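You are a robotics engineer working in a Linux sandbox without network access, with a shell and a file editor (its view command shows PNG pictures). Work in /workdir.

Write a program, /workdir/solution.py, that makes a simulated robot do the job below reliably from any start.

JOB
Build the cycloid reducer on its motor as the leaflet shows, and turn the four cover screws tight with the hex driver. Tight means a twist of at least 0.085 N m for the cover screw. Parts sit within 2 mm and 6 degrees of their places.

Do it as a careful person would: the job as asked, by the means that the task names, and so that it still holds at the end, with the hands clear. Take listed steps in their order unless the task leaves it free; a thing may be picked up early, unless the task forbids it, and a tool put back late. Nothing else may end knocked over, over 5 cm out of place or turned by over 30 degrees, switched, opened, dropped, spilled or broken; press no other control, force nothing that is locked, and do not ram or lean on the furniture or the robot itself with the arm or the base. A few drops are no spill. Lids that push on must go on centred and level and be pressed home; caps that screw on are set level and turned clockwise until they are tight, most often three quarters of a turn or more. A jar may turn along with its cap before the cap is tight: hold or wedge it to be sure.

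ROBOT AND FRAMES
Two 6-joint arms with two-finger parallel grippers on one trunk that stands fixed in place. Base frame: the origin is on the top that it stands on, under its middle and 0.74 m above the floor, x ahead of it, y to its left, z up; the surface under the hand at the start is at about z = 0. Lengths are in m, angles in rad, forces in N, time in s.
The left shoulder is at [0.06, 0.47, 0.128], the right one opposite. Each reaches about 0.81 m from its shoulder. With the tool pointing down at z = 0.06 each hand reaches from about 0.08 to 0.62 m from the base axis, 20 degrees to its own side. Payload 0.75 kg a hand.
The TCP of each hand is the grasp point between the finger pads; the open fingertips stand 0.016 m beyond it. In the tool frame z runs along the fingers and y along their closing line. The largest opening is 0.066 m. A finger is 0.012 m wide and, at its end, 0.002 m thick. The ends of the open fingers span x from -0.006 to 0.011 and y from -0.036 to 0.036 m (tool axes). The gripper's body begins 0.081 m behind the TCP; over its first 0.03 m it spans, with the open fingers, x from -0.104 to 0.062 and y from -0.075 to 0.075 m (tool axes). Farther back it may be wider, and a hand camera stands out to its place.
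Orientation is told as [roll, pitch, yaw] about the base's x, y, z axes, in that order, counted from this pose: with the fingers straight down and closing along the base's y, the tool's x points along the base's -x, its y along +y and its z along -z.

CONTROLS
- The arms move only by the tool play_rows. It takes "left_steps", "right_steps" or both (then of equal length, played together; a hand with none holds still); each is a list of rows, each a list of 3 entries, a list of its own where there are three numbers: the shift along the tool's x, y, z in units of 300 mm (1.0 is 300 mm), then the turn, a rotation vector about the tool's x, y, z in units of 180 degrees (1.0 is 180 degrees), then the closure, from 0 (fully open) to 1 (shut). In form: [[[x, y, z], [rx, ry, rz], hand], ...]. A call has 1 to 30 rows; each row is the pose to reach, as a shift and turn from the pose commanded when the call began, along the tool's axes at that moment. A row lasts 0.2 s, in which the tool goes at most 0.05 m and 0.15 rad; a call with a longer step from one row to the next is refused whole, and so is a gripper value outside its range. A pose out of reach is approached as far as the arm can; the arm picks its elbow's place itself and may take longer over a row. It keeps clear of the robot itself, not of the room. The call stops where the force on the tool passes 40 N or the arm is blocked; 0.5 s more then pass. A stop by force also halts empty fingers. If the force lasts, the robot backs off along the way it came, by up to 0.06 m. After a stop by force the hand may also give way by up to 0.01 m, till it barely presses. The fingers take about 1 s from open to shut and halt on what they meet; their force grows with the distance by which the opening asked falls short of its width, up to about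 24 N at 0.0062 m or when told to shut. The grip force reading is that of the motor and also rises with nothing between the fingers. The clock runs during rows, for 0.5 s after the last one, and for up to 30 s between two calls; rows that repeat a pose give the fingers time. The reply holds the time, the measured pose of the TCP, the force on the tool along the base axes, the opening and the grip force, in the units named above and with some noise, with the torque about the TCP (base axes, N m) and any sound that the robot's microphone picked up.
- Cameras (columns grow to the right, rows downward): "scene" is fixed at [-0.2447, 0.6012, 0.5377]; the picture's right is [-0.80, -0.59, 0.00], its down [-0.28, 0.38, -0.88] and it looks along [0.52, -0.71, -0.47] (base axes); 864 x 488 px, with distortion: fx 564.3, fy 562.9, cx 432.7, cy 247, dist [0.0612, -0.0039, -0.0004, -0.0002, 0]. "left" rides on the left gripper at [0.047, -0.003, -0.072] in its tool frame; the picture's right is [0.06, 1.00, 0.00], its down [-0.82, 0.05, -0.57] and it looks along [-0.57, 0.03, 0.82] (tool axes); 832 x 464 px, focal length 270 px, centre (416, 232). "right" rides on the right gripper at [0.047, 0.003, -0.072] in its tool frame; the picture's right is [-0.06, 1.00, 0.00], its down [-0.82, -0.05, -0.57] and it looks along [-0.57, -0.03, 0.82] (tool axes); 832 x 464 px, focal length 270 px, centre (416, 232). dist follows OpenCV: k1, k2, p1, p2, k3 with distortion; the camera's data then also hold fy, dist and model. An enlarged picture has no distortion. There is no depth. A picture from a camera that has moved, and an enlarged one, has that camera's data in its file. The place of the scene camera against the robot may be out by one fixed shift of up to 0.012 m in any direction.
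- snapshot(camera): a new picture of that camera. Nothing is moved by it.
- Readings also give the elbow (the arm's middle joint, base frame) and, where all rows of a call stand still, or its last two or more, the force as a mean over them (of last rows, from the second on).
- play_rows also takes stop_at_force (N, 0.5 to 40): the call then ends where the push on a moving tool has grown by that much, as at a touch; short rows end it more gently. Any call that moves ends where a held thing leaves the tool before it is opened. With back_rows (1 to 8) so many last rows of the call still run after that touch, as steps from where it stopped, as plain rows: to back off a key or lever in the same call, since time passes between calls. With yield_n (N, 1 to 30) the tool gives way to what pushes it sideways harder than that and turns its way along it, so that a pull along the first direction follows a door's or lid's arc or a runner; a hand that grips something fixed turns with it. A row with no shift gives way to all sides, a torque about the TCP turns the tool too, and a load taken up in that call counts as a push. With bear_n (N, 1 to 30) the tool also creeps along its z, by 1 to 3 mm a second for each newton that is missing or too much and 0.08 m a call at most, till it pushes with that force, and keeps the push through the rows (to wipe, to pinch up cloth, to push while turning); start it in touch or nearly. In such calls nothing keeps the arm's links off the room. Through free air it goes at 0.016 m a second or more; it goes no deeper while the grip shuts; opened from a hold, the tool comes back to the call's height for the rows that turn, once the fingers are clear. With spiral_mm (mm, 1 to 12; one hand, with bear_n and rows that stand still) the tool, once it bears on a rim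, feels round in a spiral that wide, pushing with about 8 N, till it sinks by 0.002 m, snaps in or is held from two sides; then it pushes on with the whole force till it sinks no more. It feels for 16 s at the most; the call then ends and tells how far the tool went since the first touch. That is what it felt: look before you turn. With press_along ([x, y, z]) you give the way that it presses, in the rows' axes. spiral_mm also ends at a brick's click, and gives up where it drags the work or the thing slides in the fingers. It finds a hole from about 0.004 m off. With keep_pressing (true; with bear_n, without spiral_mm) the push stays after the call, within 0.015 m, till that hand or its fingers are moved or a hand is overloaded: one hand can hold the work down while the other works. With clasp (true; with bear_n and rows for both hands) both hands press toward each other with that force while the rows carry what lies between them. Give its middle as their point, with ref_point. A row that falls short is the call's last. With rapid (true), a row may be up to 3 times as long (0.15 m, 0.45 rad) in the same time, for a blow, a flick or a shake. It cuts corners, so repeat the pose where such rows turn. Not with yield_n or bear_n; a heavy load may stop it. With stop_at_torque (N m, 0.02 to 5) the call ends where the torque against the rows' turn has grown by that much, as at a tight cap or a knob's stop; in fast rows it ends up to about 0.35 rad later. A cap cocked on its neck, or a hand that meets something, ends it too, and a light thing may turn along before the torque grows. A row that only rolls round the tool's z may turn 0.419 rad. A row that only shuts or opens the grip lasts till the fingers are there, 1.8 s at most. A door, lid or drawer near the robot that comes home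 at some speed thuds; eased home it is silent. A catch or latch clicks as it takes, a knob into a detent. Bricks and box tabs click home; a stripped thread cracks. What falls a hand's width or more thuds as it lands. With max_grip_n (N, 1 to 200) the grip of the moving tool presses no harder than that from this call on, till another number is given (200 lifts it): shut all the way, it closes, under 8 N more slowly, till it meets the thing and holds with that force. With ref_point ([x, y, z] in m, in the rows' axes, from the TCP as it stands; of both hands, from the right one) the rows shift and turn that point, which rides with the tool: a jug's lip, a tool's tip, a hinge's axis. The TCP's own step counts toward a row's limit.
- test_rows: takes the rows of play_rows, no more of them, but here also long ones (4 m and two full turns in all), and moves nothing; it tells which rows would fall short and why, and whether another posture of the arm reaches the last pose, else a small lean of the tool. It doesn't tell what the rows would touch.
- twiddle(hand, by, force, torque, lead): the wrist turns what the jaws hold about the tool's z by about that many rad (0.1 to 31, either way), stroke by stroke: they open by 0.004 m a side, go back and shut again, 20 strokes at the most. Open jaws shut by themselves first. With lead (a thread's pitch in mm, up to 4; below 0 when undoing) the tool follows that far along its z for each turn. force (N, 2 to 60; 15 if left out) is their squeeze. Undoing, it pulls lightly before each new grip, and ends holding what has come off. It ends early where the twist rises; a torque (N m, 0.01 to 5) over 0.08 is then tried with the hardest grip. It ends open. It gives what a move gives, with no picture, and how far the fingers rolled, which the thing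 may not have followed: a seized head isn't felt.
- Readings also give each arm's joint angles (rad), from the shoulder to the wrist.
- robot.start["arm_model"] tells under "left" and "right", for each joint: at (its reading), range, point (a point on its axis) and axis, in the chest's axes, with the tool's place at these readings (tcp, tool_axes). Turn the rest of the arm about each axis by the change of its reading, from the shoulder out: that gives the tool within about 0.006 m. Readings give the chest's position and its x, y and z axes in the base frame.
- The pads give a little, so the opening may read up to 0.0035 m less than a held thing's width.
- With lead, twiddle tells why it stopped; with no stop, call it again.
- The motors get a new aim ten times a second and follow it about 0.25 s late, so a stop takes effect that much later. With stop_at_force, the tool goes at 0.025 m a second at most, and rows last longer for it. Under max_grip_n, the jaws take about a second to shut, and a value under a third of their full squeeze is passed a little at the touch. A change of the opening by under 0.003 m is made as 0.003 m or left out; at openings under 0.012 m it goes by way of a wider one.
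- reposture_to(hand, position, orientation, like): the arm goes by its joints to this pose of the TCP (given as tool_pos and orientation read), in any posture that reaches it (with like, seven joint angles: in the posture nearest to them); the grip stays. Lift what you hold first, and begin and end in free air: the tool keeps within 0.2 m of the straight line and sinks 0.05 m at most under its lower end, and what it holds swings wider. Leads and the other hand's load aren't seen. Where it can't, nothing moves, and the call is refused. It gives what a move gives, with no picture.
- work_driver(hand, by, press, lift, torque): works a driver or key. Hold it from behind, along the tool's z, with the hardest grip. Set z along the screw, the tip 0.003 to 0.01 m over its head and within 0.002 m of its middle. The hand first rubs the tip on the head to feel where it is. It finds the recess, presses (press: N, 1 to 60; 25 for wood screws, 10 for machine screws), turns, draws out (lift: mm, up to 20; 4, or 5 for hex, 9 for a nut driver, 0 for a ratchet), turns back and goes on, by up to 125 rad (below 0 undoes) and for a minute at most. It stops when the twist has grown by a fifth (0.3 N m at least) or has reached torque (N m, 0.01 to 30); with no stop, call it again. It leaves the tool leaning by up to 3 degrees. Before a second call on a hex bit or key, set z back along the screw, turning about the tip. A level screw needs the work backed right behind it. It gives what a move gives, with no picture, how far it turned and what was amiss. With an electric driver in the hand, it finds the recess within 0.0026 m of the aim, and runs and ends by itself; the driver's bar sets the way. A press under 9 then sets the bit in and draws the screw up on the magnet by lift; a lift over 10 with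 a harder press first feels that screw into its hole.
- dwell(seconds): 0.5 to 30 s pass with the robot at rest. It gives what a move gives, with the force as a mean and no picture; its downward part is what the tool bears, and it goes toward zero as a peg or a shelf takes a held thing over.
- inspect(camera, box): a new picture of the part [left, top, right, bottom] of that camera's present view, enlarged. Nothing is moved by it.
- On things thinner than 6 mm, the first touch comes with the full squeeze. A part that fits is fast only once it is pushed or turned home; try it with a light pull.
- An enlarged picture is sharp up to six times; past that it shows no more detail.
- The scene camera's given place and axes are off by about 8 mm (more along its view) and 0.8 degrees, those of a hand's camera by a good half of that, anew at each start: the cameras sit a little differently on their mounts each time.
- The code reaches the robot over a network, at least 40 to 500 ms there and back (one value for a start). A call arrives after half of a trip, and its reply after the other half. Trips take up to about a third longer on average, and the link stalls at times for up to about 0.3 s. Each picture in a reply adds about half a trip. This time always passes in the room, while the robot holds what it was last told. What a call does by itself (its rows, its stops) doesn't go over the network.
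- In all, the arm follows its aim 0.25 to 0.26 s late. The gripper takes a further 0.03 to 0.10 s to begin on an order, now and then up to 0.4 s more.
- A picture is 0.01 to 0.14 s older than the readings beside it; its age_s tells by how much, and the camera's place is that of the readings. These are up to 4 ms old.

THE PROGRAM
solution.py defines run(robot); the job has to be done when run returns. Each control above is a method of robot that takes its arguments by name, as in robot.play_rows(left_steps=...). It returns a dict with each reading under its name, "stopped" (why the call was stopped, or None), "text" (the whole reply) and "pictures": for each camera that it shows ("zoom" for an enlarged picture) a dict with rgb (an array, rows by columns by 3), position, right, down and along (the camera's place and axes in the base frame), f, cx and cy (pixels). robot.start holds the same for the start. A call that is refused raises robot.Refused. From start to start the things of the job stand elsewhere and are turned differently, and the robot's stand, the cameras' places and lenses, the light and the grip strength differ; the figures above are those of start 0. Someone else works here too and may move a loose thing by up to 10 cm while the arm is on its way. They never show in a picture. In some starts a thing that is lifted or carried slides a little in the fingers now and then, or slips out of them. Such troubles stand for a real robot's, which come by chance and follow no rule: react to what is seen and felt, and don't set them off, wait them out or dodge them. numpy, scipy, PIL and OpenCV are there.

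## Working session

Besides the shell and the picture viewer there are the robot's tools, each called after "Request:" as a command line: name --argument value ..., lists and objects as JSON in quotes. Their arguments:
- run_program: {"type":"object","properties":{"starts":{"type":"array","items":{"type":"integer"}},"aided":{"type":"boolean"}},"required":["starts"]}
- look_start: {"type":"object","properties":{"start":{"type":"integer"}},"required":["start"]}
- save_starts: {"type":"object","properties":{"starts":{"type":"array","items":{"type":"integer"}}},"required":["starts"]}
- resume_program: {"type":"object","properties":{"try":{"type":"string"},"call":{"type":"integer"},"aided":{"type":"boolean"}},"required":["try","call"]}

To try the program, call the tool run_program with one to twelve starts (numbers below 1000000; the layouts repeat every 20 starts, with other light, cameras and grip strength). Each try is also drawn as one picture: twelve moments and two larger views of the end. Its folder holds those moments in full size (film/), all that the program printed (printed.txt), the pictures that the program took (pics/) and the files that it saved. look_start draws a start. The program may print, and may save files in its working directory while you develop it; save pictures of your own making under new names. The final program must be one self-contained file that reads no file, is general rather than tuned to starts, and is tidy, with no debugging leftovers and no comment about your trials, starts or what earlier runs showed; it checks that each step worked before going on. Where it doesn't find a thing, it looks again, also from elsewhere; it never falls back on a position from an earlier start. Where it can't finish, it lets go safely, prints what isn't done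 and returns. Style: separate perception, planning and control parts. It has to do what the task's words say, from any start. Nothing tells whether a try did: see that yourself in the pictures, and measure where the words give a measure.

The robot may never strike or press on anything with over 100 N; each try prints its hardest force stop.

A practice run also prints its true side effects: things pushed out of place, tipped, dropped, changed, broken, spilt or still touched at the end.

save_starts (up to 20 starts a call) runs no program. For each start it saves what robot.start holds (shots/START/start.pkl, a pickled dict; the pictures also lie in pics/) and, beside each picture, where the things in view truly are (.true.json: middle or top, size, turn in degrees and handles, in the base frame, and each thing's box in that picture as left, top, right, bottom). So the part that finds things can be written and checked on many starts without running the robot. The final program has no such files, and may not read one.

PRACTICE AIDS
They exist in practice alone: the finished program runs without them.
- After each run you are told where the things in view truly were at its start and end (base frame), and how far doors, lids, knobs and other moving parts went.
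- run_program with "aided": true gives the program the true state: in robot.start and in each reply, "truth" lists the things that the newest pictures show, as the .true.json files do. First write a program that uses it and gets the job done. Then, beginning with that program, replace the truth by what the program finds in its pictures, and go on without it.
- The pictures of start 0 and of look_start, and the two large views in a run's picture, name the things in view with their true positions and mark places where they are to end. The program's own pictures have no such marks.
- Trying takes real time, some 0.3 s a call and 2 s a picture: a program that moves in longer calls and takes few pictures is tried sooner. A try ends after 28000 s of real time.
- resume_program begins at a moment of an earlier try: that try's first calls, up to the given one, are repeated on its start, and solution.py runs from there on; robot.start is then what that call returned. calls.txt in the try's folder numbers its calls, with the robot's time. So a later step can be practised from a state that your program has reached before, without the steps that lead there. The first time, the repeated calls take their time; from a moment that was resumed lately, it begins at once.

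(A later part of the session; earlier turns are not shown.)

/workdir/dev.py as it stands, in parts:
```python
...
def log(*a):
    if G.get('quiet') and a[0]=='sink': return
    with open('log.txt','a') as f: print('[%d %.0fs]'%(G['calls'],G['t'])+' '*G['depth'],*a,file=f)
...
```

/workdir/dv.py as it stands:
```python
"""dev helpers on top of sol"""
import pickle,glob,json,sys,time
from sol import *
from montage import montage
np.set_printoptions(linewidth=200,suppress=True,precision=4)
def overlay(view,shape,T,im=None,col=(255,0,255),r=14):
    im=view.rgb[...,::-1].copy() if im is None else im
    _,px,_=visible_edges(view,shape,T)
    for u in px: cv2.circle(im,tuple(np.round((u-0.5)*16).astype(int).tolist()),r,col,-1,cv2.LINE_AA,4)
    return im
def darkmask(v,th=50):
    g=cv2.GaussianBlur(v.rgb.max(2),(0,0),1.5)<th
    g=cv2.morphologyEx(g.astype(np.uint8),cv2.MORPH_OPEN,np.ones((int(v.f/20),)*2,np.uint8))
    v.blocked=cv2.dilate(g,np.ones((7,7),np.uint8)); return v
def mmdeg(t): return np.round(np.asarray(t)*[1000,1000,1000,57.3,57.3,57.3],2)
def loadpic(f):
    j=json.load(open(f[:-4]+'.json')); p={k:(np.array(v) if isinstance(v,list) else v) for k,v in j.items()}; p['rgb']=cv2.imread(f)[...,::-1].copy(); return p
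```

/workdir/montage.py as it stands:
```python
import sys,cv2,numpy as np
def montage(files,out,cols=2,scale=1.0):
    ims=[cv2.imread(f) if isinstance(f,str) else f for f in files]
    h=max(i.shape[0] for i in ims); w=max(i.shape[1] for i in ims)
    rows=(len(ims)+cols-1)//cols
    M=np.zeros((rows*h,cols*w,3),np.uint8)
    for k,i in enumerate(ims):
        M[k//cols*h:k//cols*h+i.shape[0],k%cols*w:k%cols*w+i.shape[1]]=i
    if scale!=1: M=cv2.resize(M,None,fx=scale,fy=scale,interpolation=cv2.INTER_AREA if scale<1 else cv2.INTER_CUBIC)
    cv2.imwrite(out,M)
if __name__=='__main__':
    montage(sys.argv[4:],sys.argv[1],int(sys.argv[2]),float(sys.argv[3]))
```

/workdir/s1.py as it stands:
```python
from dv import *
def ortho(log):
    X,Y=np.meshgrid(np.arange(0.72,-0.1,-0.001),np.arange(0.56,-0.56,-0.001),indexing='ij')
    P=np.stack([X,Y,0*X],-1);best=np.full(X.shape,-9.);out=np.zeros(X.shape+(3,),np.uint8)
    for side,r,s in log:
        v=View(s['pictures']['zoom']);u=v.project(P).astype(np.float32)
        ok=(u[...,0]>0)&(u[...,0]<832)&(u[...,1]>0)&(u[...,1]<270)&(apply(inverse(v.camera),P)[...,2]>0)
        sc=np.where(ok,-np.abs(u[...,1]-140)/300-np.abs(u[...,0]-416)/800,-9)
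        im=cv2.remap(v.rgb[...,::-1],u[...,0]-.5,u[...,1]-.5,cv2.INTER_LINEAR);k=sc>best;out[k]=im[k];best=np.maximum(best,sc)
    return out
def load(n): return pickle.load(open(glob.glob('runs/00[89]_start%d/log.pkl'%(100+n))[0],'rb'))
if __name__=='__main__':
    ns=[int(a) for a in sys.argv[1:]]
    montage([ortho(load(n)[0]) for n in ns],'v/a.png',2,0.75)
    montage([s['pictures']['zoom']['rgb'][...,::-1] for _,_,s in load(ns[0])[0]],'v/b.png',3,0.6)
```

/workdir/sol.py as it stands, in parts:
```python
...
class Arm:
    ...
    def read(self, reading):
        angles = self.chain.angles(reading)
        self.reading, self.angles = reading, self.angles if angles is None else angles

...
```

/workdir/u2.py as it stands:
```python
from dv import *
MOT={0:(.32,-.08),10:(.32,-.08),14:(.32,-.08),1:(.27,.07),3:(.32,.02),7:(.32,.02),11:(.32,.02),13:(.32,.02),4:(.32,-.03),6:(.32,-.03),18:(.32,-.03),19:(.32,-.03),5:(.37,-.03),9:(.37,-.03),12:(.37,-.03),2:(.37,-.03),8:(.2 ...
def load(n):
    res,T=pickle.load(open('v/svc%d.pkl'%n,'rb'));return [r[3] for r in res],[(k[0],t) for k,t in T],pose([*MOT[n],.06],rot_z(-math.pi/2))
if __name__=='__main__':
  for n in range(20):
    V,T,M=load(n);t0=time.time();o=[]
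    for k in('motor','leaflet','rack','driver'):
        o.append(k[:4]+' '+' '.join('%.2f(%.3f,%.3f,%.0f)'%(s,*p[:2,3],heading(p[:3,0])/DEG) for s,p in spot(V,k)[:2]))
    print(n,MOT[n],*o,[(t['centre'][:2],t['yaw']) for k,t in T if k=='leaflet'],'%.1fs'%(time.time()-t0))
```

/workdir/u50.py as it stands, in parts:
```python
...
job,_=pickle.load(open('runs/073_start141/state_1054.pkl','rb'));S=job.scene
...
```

```bash
cd /workdir && ls runs/077_start196/pics | wc -l; ls runs/077_start196/pics/*.png | head -3;ls runs/077_start196/*.pkl runs/075_start169/*.pkl | tr '\n' ' '; grep -n -A14 "left the tool" runs/077_start196/log.txt | cut -c1-150 | head -30; f=$(ls runs/077_start181/fits/*placed_bearing.jpg | head -1); g=$(ls runs/077_start181/fits/*fallen_bearing.jpg | head -1); python3 montage.py v/m.png 2 0.7 $f $g $(ls runs/077_start196/pics/*.png | tail -4)
```

```text
434
runs/077_start196/pics/000_left.png
runs/077_start196/pics/000_right.png
runs/077_start196/pics/000_scene.png
runs/075_start169/state_0.pkl runs/075_start169/state_135.pkl runs/075_start169/state_170.pkl runs/075_start169/state_204.pkl runs/075_start169/state_239.pkl runs/075_start169/state_275.pkl runs/075_start169/state_310.pkl runs/075_start169/state_346.pkl runs/075_start169/state_382.pkl runs/075_start169/state_420.pkl runs/075_start169/state_443.pkl runs/075_start169/state_67.pkl runs/075_start169/state_759.pkl runs/077_start196/state_0.pkl runs/077_start196/state_105.pkl runs/077_start196/state_140.pkl runs/077_start196/state_218.pkl runs/077_start196/state_299.pkl runs/077_start196/state_334.pkl runs/077_start196/state_369.pkl runs/077_start196/state_637.pkl runs/077_start196/state_70.pkl 81:[235 362s]  TEXT play_rows stopped in row 10 (left hand): the held thing left the tool; the commanded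 pose is now the measured one
82:[235 362s] TROUBLE Stopped('stopped in row 10 (left hand): the held thing left the tool; the commanded pose is now the measured one')
83-[237 365s] renew_aim known False [-0.5  1.1 -8.7  0.8  0.7 -0.2]
84-[264 395s] find_parts -> {'roller': 3, 'cam': 1, 'disc': 1, 'flange': 1, 'bearing': 1, 'cover': 1, 'screw': 4}
85-[264 395s] fit ===== roller 3
86-[267 405s]  039_fallen_roller 0.91/296 [-0.1  2.   0.6  0.  -0.1  0. ] true-err [-16.   -2.1   0.6] tilt 0 0.1s
87-[267 405s]  take left roller at [251. 395.   9.] lean 0 cost 0.0
88-[270 412s]   040_resting_roller 0.98/297 [ 0.1 -0.2  0.3  0.1  0.1  0. ] true-err [-15.9  -2.2   0.9] tilt 0 0.1s
89-[273 416s]   sink -> [-0.1 -0.5  0.6 -0.1 -0.1  0. ] trim [ 0.1 -0.7 -0. ]
90-[278 422s]   lower -> [-0.8 -0.6 -0.7  0.1 -0.4 -0.2] F[-0.3, -1.4, 4.0]
91-[280 424s]  take -> w 12.8
92-[281 427s]  insert left lean 0
93-[282 427s]   041_held_roller 0.89/180 [ 0.5 -0.1  0.8 -0.4  0.1  0. ] true-err [-17.9  -4.1  -0.1] tilt 0 0.1s
94-[283 427s]   042_assembly 0.79/1224 [ 0.2  0.  -0.2  0.3 -0.2  0.2]  0.2s
95-[286 431s]   sink -> [ 0.1 -0.2  0.1  0.2  0.1 -0. ] trim [-0.6 -0.2  0.8]
96-[295 442s]   lower -> [ 0.  -0.   0.2 -0.2 -0.3  0.1] F[0.1, -0.8, -1.2]
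```

View /workdir/v/m.png

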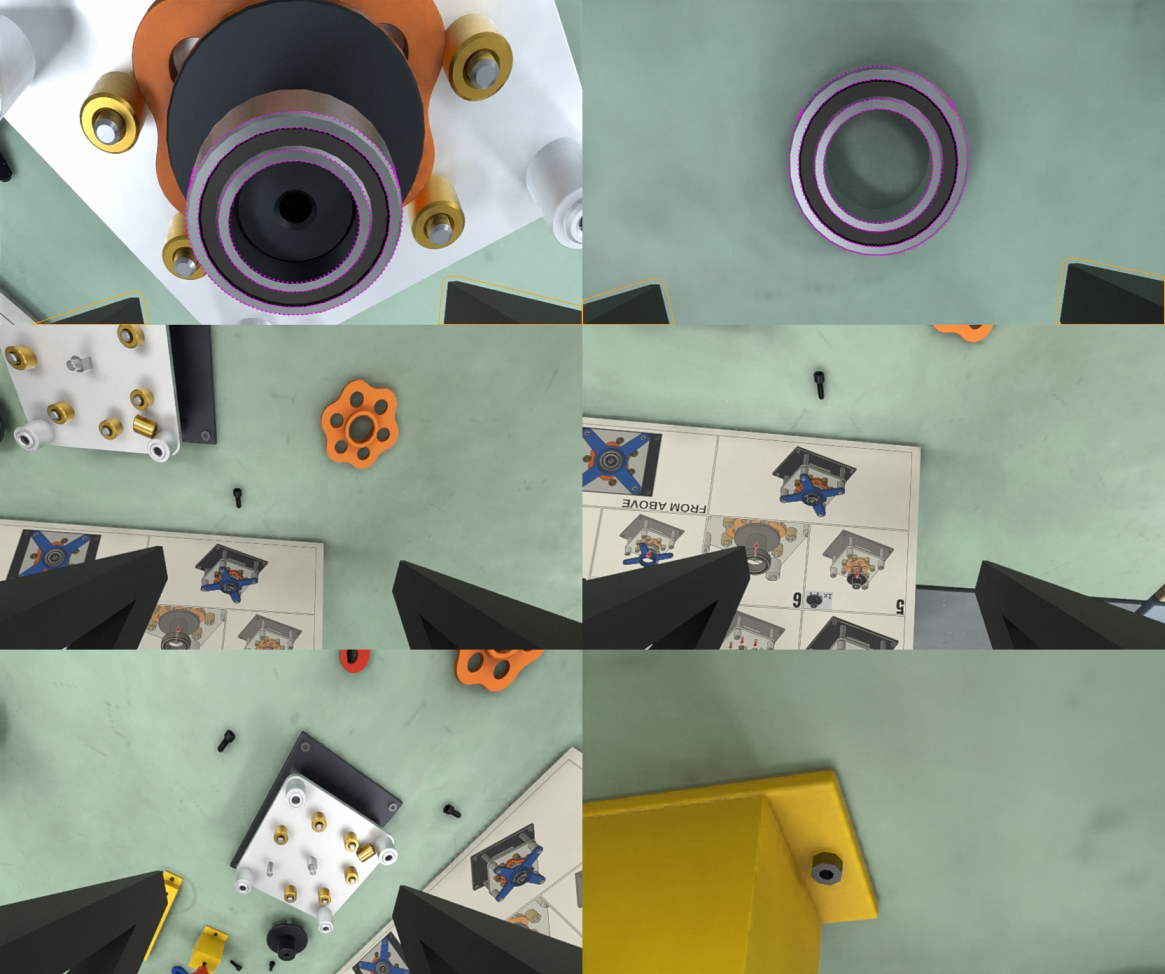

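```bash
cd /workdir && ls runs/077_start196/pics | tail -32 | tr '\n' ' '; cat runs/077_start196/pics/$(ls runs/077_start196/pics | grep json | tail -1) | tr -d ' \n' | cut -c1-600; echo; tail -40 runs/077_start196/calls.txt | tr '\n' ';' | cut -c1-900; echo; cat u51.py; cat s3.py | head -20; grep -A12 "left the tool" runs/075_start169/log.txt | tail -14 | cut -c1-160
```

```text
656_zoom.json 656_zoom.png 658_zoom.json 658_zoom.png 660_zoom.json 660_zoom.png 662_zoom.json 662_zoom.png 664_zoom.json 664_zoom.png 666_zoom.json 666_zoom.png 668_zoom.json 668_zoom.png 670_zoom.json 670_zoom.png 672_zoom.json 672_zoom.png 675_zoom.json 675_zoom.png 677_zoom.json 677_zoom.png 679_zoom.json 679_zoom.png 681_zoom.json 681_zoom.png 683_zoom.json 683_zoom.png 685_zoom.json 685_zoom.png 688_zoom.json 688_zoom.png {"position":[0.2134,-0.0966,0.1113],"right":[0.1857,0.9826,-0.0054],"down":[0.2874,-0.0491,0.9565],"along":[0.9396,-0.1791,-0.2916],"f":1202.5,"cx":445.7,"cy":743.7,"age_s":0.044}

599 853.2 s inspect;600 854.7 s play_rows;601 854.8 s inspect;602 856.5 s play_rows;603 856.6 s inspect;604 858.1 s play_rows;605 858.2 s inspect;606 859.8 s play_rows;607 859.9 s inspect;608 863.0 s play_rows;609 863.1 s inspect;610 870.5 s play_rows;611 870.6 s inspect;612 872.1 s play_rows;613 872.2 s inspect;614 874.0 s play_rows;615 874.2 s inspect;616 875.7 s play_rows;617 875.8 s inspect;618 877.3 s play_rows;619 877.4 s inspect;620 880.5 s play_rows;621 880.6 s inspect;622 883.8 s play_rows;623 886.2 s play_rows;624 886.3 s inspect;625 887.8 s play_rows;626 887.9 s inspect;627 889.6 s play_rows;628 889.8 s inspect;629 891.3 s play_rows;630 891.4 s inspect;631 892.9 s play_rows;632 893.0 s inspect;633 896.1 s play_rows;634 896.2 s inspect;635 904.0 s play_rows;636 904.1 s inspect;637 906.0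 s play_rows;638 911.9 s play_rows;

from u2 import *
import sol
for n in range(20):
    V,T,M=load(n);S=Scene();ok=S.find_fixtures(V);S.fixtures['motor']=M;t0=time.time();S.find_parts(V);e=[]
    for k in PARTS:
        tr=[t for kk,t in T if kk==k.name]
        if len(S.loose(k))!=k.count: print(n,'MISSING',k.name)
        for t in S.loose(k): e.append(min(norm(t.middle-u['centre']) for u in tr))
    o=[]
    cover=S.obstacles();brass=Obstacles(placed(RACK_SLABS,S.fixtures["rack"])+placed(STAND_SLABS,S.fixtures["stand"]));o.append([round(brass.distances(t.middle[None]*(1,1,.25)).min()*1000) for t in S.loose(ROLLER)])
    for k in PARTS:
        tr=[t for kk,t in T if kk==k.name];fp=[];tp=collections.Counter()
        for v in V:
            for s,p in spot([v],k.name):
                pt=p[:3,3]+.007*UP;d=[norm((pt-u['centre'])[:2]) for u in tr]
                if min(d)<max(k.size,.012): tp[int(np.argmin(d))]=max(tp[int(np.argmin(d))],s)
                elif not cover.hides(pt,v.camera[:3,3]) and v.shows(v.project(pt))[0]: fp.append(round(brass.distances(p[None,:3,3]+.002*UP).min()*1000))
        if fp or len(tp)<len(tr): o.append((k.name,len(tp),round(min(tp.values()),2),sorted(fp)[-5:]))
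    print(n,ok,'max err %.1f'%(max(e)*1000),o,flush=True)
from s1 import *
from devlib import rpy2R
NAMES={'ring roller':'roller','eccentric cam':'cam','cycloid disc':'disc','output flange':'flange','output bearing':'bearing','reducer cover':'cover','cover screw':'screw','stubby hex driver':'driver','leaflet':'leaflet'}
def handpose(r,side): return pose(r[side+'_tool_pos'],rpy2R(r[side+'_orientation']))
def fingerfit(v,H,w):
    return locate([v],finger_shape(w),[shifted(H,d*MM*unit(H[:3,3]-v.camera[:3,3])) for d in(0,-4,4,-8,8,-12,12)],0.02,[.006]*3+[.009]*3,grain=0.7*MM,keep=4)
if __name__=='__main__':
  out={}
  for n in range(20):
    log,sc=load(n);T={}
    for side,r,s in log:
        for t in s['truth']: T[(NAMES[t['name']],tuple(np.round(t['centre'][:2],2)))]=t
    res=[];t0=time.time();fs=[]
    for side,r,s in log:
        v=View(s['pictures']['zoom']);H=handpose(r,side);w=r[side+'_grip_width']
        f=fingerfit(v,H,w);mount=inverse(f.pose)@v.camera;fs.append((f.share,mount[:3,3]*1000))
        v.camera=H@mount;block_fingers(v,H,w);m=colour_masks(v)
        res.append((side,H,mount,v,{k:spot(v,m,k) for k in PATTERNS}))
    print(n,'%.1fs'%(time.time()-t0),np.round([f[0] for f in fs],2),np.round(np.ptp([f[1] for f in fs[:5]],axis=0),1),np.round(np.ptp([f[1] for f in fs[5:]],axis=0),1))
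    for x in res: x[3]._blurred={}
[561 810s]  TEXT play_rows stopped in row 5 (left hand): the held thing left the tool; the commanded pose is now the measured one
[561 810s] TROUBLE Stopped('stopped in row 5 (left hand): the held thing left the tool; the commanded pose is now the measured one')
[563 812s] renew_aim known False [-0.5  1.2 -5.9  0.7  0.6  0.2]
[591 848s] find_parts -> {'flange': 1, 'bearing': 1, 'cover': 1, 'screw': 4}
[591 848s] fit ===== flange 0
[593 852s]  078_fallen_flange 0.19/524 [  1.1  -3.7  -0.9  -0.   -0.1 -35.3] true-err [-6.1  3.5  1.1] yaw -18.3 tilt 121 0.1s
[593 852s] TROUBLE Trouble('the flange is not where it was seen')
[619 884s] find_parts -> {'flange': 1, 'bearing': 1, 'cover': 1, 'screw': 4}
[619 884s] fit ===== flange 0
[619 884s] TROUBLE Trouble('no clear view of the flange')
[644 916s] find_parts -> {'flange': 1, 'bearing': 1, 'cover': 1, 'screw': 4}
[644 916s] fit ===== flange 0
[647 925s]  079_fallen_flange 0.16/548 [-2.8 -8.2 -5.5  0.1 -0.  31.6] true-err [-10.7  -0.3  -3.5] yaw -11.4 tilt 121 0.1s
[647 925s] TROUBLE Trouble('the flange is not where it was seen')
```

```bash
cd /workdir && python3 - <<'EOF'
import glob,re,collections,numpy as np
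S=collections.defaultdict(list)
for f in glob.glob('runs/07[357]_start*/log.txt'):
    for m in re.finditer(r'\d+_(fallen|resting|held|placed)_(\w+) (\S+)/',open(f).read()): S[m.group(1),m.group(2)].append(float(m.group(3)))
for k in sorted(S): print(k,len(S[k]),np.percentile(S[k],[0,5,10,25,50]).round(2).tolist())
EOF
cat u2.py u50.py | head -50
```

```text
('fallen', 'bearing') 21 [0.71, 0.73, 0.73, 0.75, 0.81]
('fallen', 'cam') 23 [0.77, 0.78, 0.8, 0.82, 0.86]
('fallen', 'cover') 22 [0.94, 0.96, 0.96, 0.98, 0.99]
('fallen', 'disc') 22 [0.89, 0.9, 0.9, 0.91, 0.92]
('fallen', 'driver') 62 [0.61, 0.63, 0.63, 0.66, 0.68]
('fallen', 'flange') 30 [0.11, 0.16, 0.17, 0.6, 0.64]
('fallen', 'roller') 176 [0.0, 0.66, 0.86, 0.89, 0.91]
('fallen', 'screw') 140 [0.0, 0.88, 0.93, 0.96, 0.97]
('held', 'bearing') 25 [0.62, 0.64, 0.65, 0.7, 0.77]
('held', 'cam') 23 [0.87, 0.87, 0.89, 0.92, 0.96]
('held', 'cover') 23 [0.68, 0.69, 0.7, 0.76, 0.82]
('held', 'disc') 22 [0.8, 0.82, 0.82, 0.84, 0.87]
('held', 'driver') 2332 [0.23, 0.6, 0.63, 0.69, 0.73]
('held', 'flange') 44 [0.53, 0.53, 0.53, 0.55, 0.56]
('held', 'roller') 160 [0.85, 0.89, 0.91, 0.92, 0.94]
('held', 'screw') 156 [0.58, 0.67, 0.68, 0.71, 0.76]
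('placed', 'bearing') 45 [0.46, 0.53, 0.57, 0.61, 0.7]
('placed', 'cam') 22 [0.77, 0.81, 0.81, 0.82, 0.87]
('placed', 'cover') 21 [0.8, 0.8, 0.81, 0.83, 0.88]
('placed', 'disc') 23 [0.81, 0.84, 0.84, 0.85, 0.86]
('placed', 'flange') 21 [0.53, 0.55, 0.59, 0.62, 0.67]
('placed', 'roller') 160 [0.79, 0.81, 0.82, 0.86, 0.9]
('placed', 'screw') 85 [0.83, 0.94, 0.95, 0.95, 0.96]
('resting', 'bearing') 21 [0.69, 0.69, 0.71, 0.75, 0.79]
('resting', 'cam') 23 [0.6, 0.81, 0.84, 0.88, 0.91]
('resting', 'cover') 22 [0.74, 0.76, 0.81, 0.86, 0.9]
('resting', 'disc') 22 [0.87, 0.89, 0.9, 0.91, 0.92]
('resting', 'driver') 119 [0.37, 0.42, 0.47, 0.54, 0.63]
('resting', 'flange') 25 [0.59, 0.59, 0.6, 0.64, 0.67]
('resting', 'roller') 166 [0.0, 0.89, 0.91, 0.93, 0.96]
('resting', 'screw') 129 [0.0, 0.95, 0.96, 0.98, 0.98]
from dv import *
MOT={0:(.32,-.08),10:(.32,-.08),14:(.32,-.08),1:(.27,.07),3:(.32,.02),7:(.32,.02),11:(.32,.02),13:(.32,.02),4:(.32,-.03),6:(.32,-.03),18:(.32,-.03),19:(.32,-.03),5:(.37,-.03),9:(.37,-.03),12:(.37,-.03),2:(.37,-.03),8:(.27,-.03),15:(.27,-.03),16:(.37,.07),17:(.27,.02)}
def load(n):
    res,T=pickle.load(open('v/svc%d.pkl'%n,'rb'));return [r[3] for r in res],[(k[0],t) for k,t in T],pose([*MOT[n],.06],rot_z(-math.pi/2))
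if __name__=='__main__':
  for n in range(20):
    V,T,M=load(n);t0=time.time();o=[]
    for k in('motor','leaflet','rack','driver'):
        o.append(k[:4]+' '+' '.join('%.2f(%.3f,%.3f,%.0f)'%(s,*p[:2,3],heading(p[:3,0])/DEG) for s,p in spot(V,k)[:2]))
    print(n,MOT[n],*o,[(t['centre'][:2],t['yaw']) for k,t in T if k=='leaflet'],'%.1fs'%(time.time()-t0))
from dev import *
job,_=pickle.load(open('runs/073_start141/state_1054.pkl','rb'));S=job.scene
t=S.loose(SCREW)[0];seat=S.next_seat(SCREW);M=S.fixtures['motor'];P0=t.pose.copy()
print(t.middle*1000,heading(P0[:3,2])/DEG,S.fixtures['rack'][:2,3]*1000,heading(S.fixtures['rack'][:3,0])/DEG, S.obstacles(t).gaps(apply(P0,SCREW.points),bench=False).min())
rk=S.fixtures['rack']
n=rk[:3,1]*np.sign((rk[:3,3]-t.middle)@rk[:3,1])
for d,turn in[(0,0),(2,0),(4,0),(0,20),(2,40),(5,-20),(0,-30)]:
    t.pose=shifted(turned(P0,t.middle,turn*DEG*UP),d*MM*n);t0=time.time()
    g=S.obstacles(t).gaps(apply(t.pose,SCREW.points),bench=False).min()
    p,f=job.cell.planner(t).plan(M@seat.pose,seat.rise)
    H=t.pose@p.grasp.hand if p.arm else None
    print(d,turn,'gap %.1f'%(g*1000),p.arm and (p.arm.side,round(p.cost,1),round(p.grasp.width*1000,1),round(p.grasp.cost,2),lean(H)),f,'%.1fs'%(time.time()-t0))
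    t.pose=P0
```

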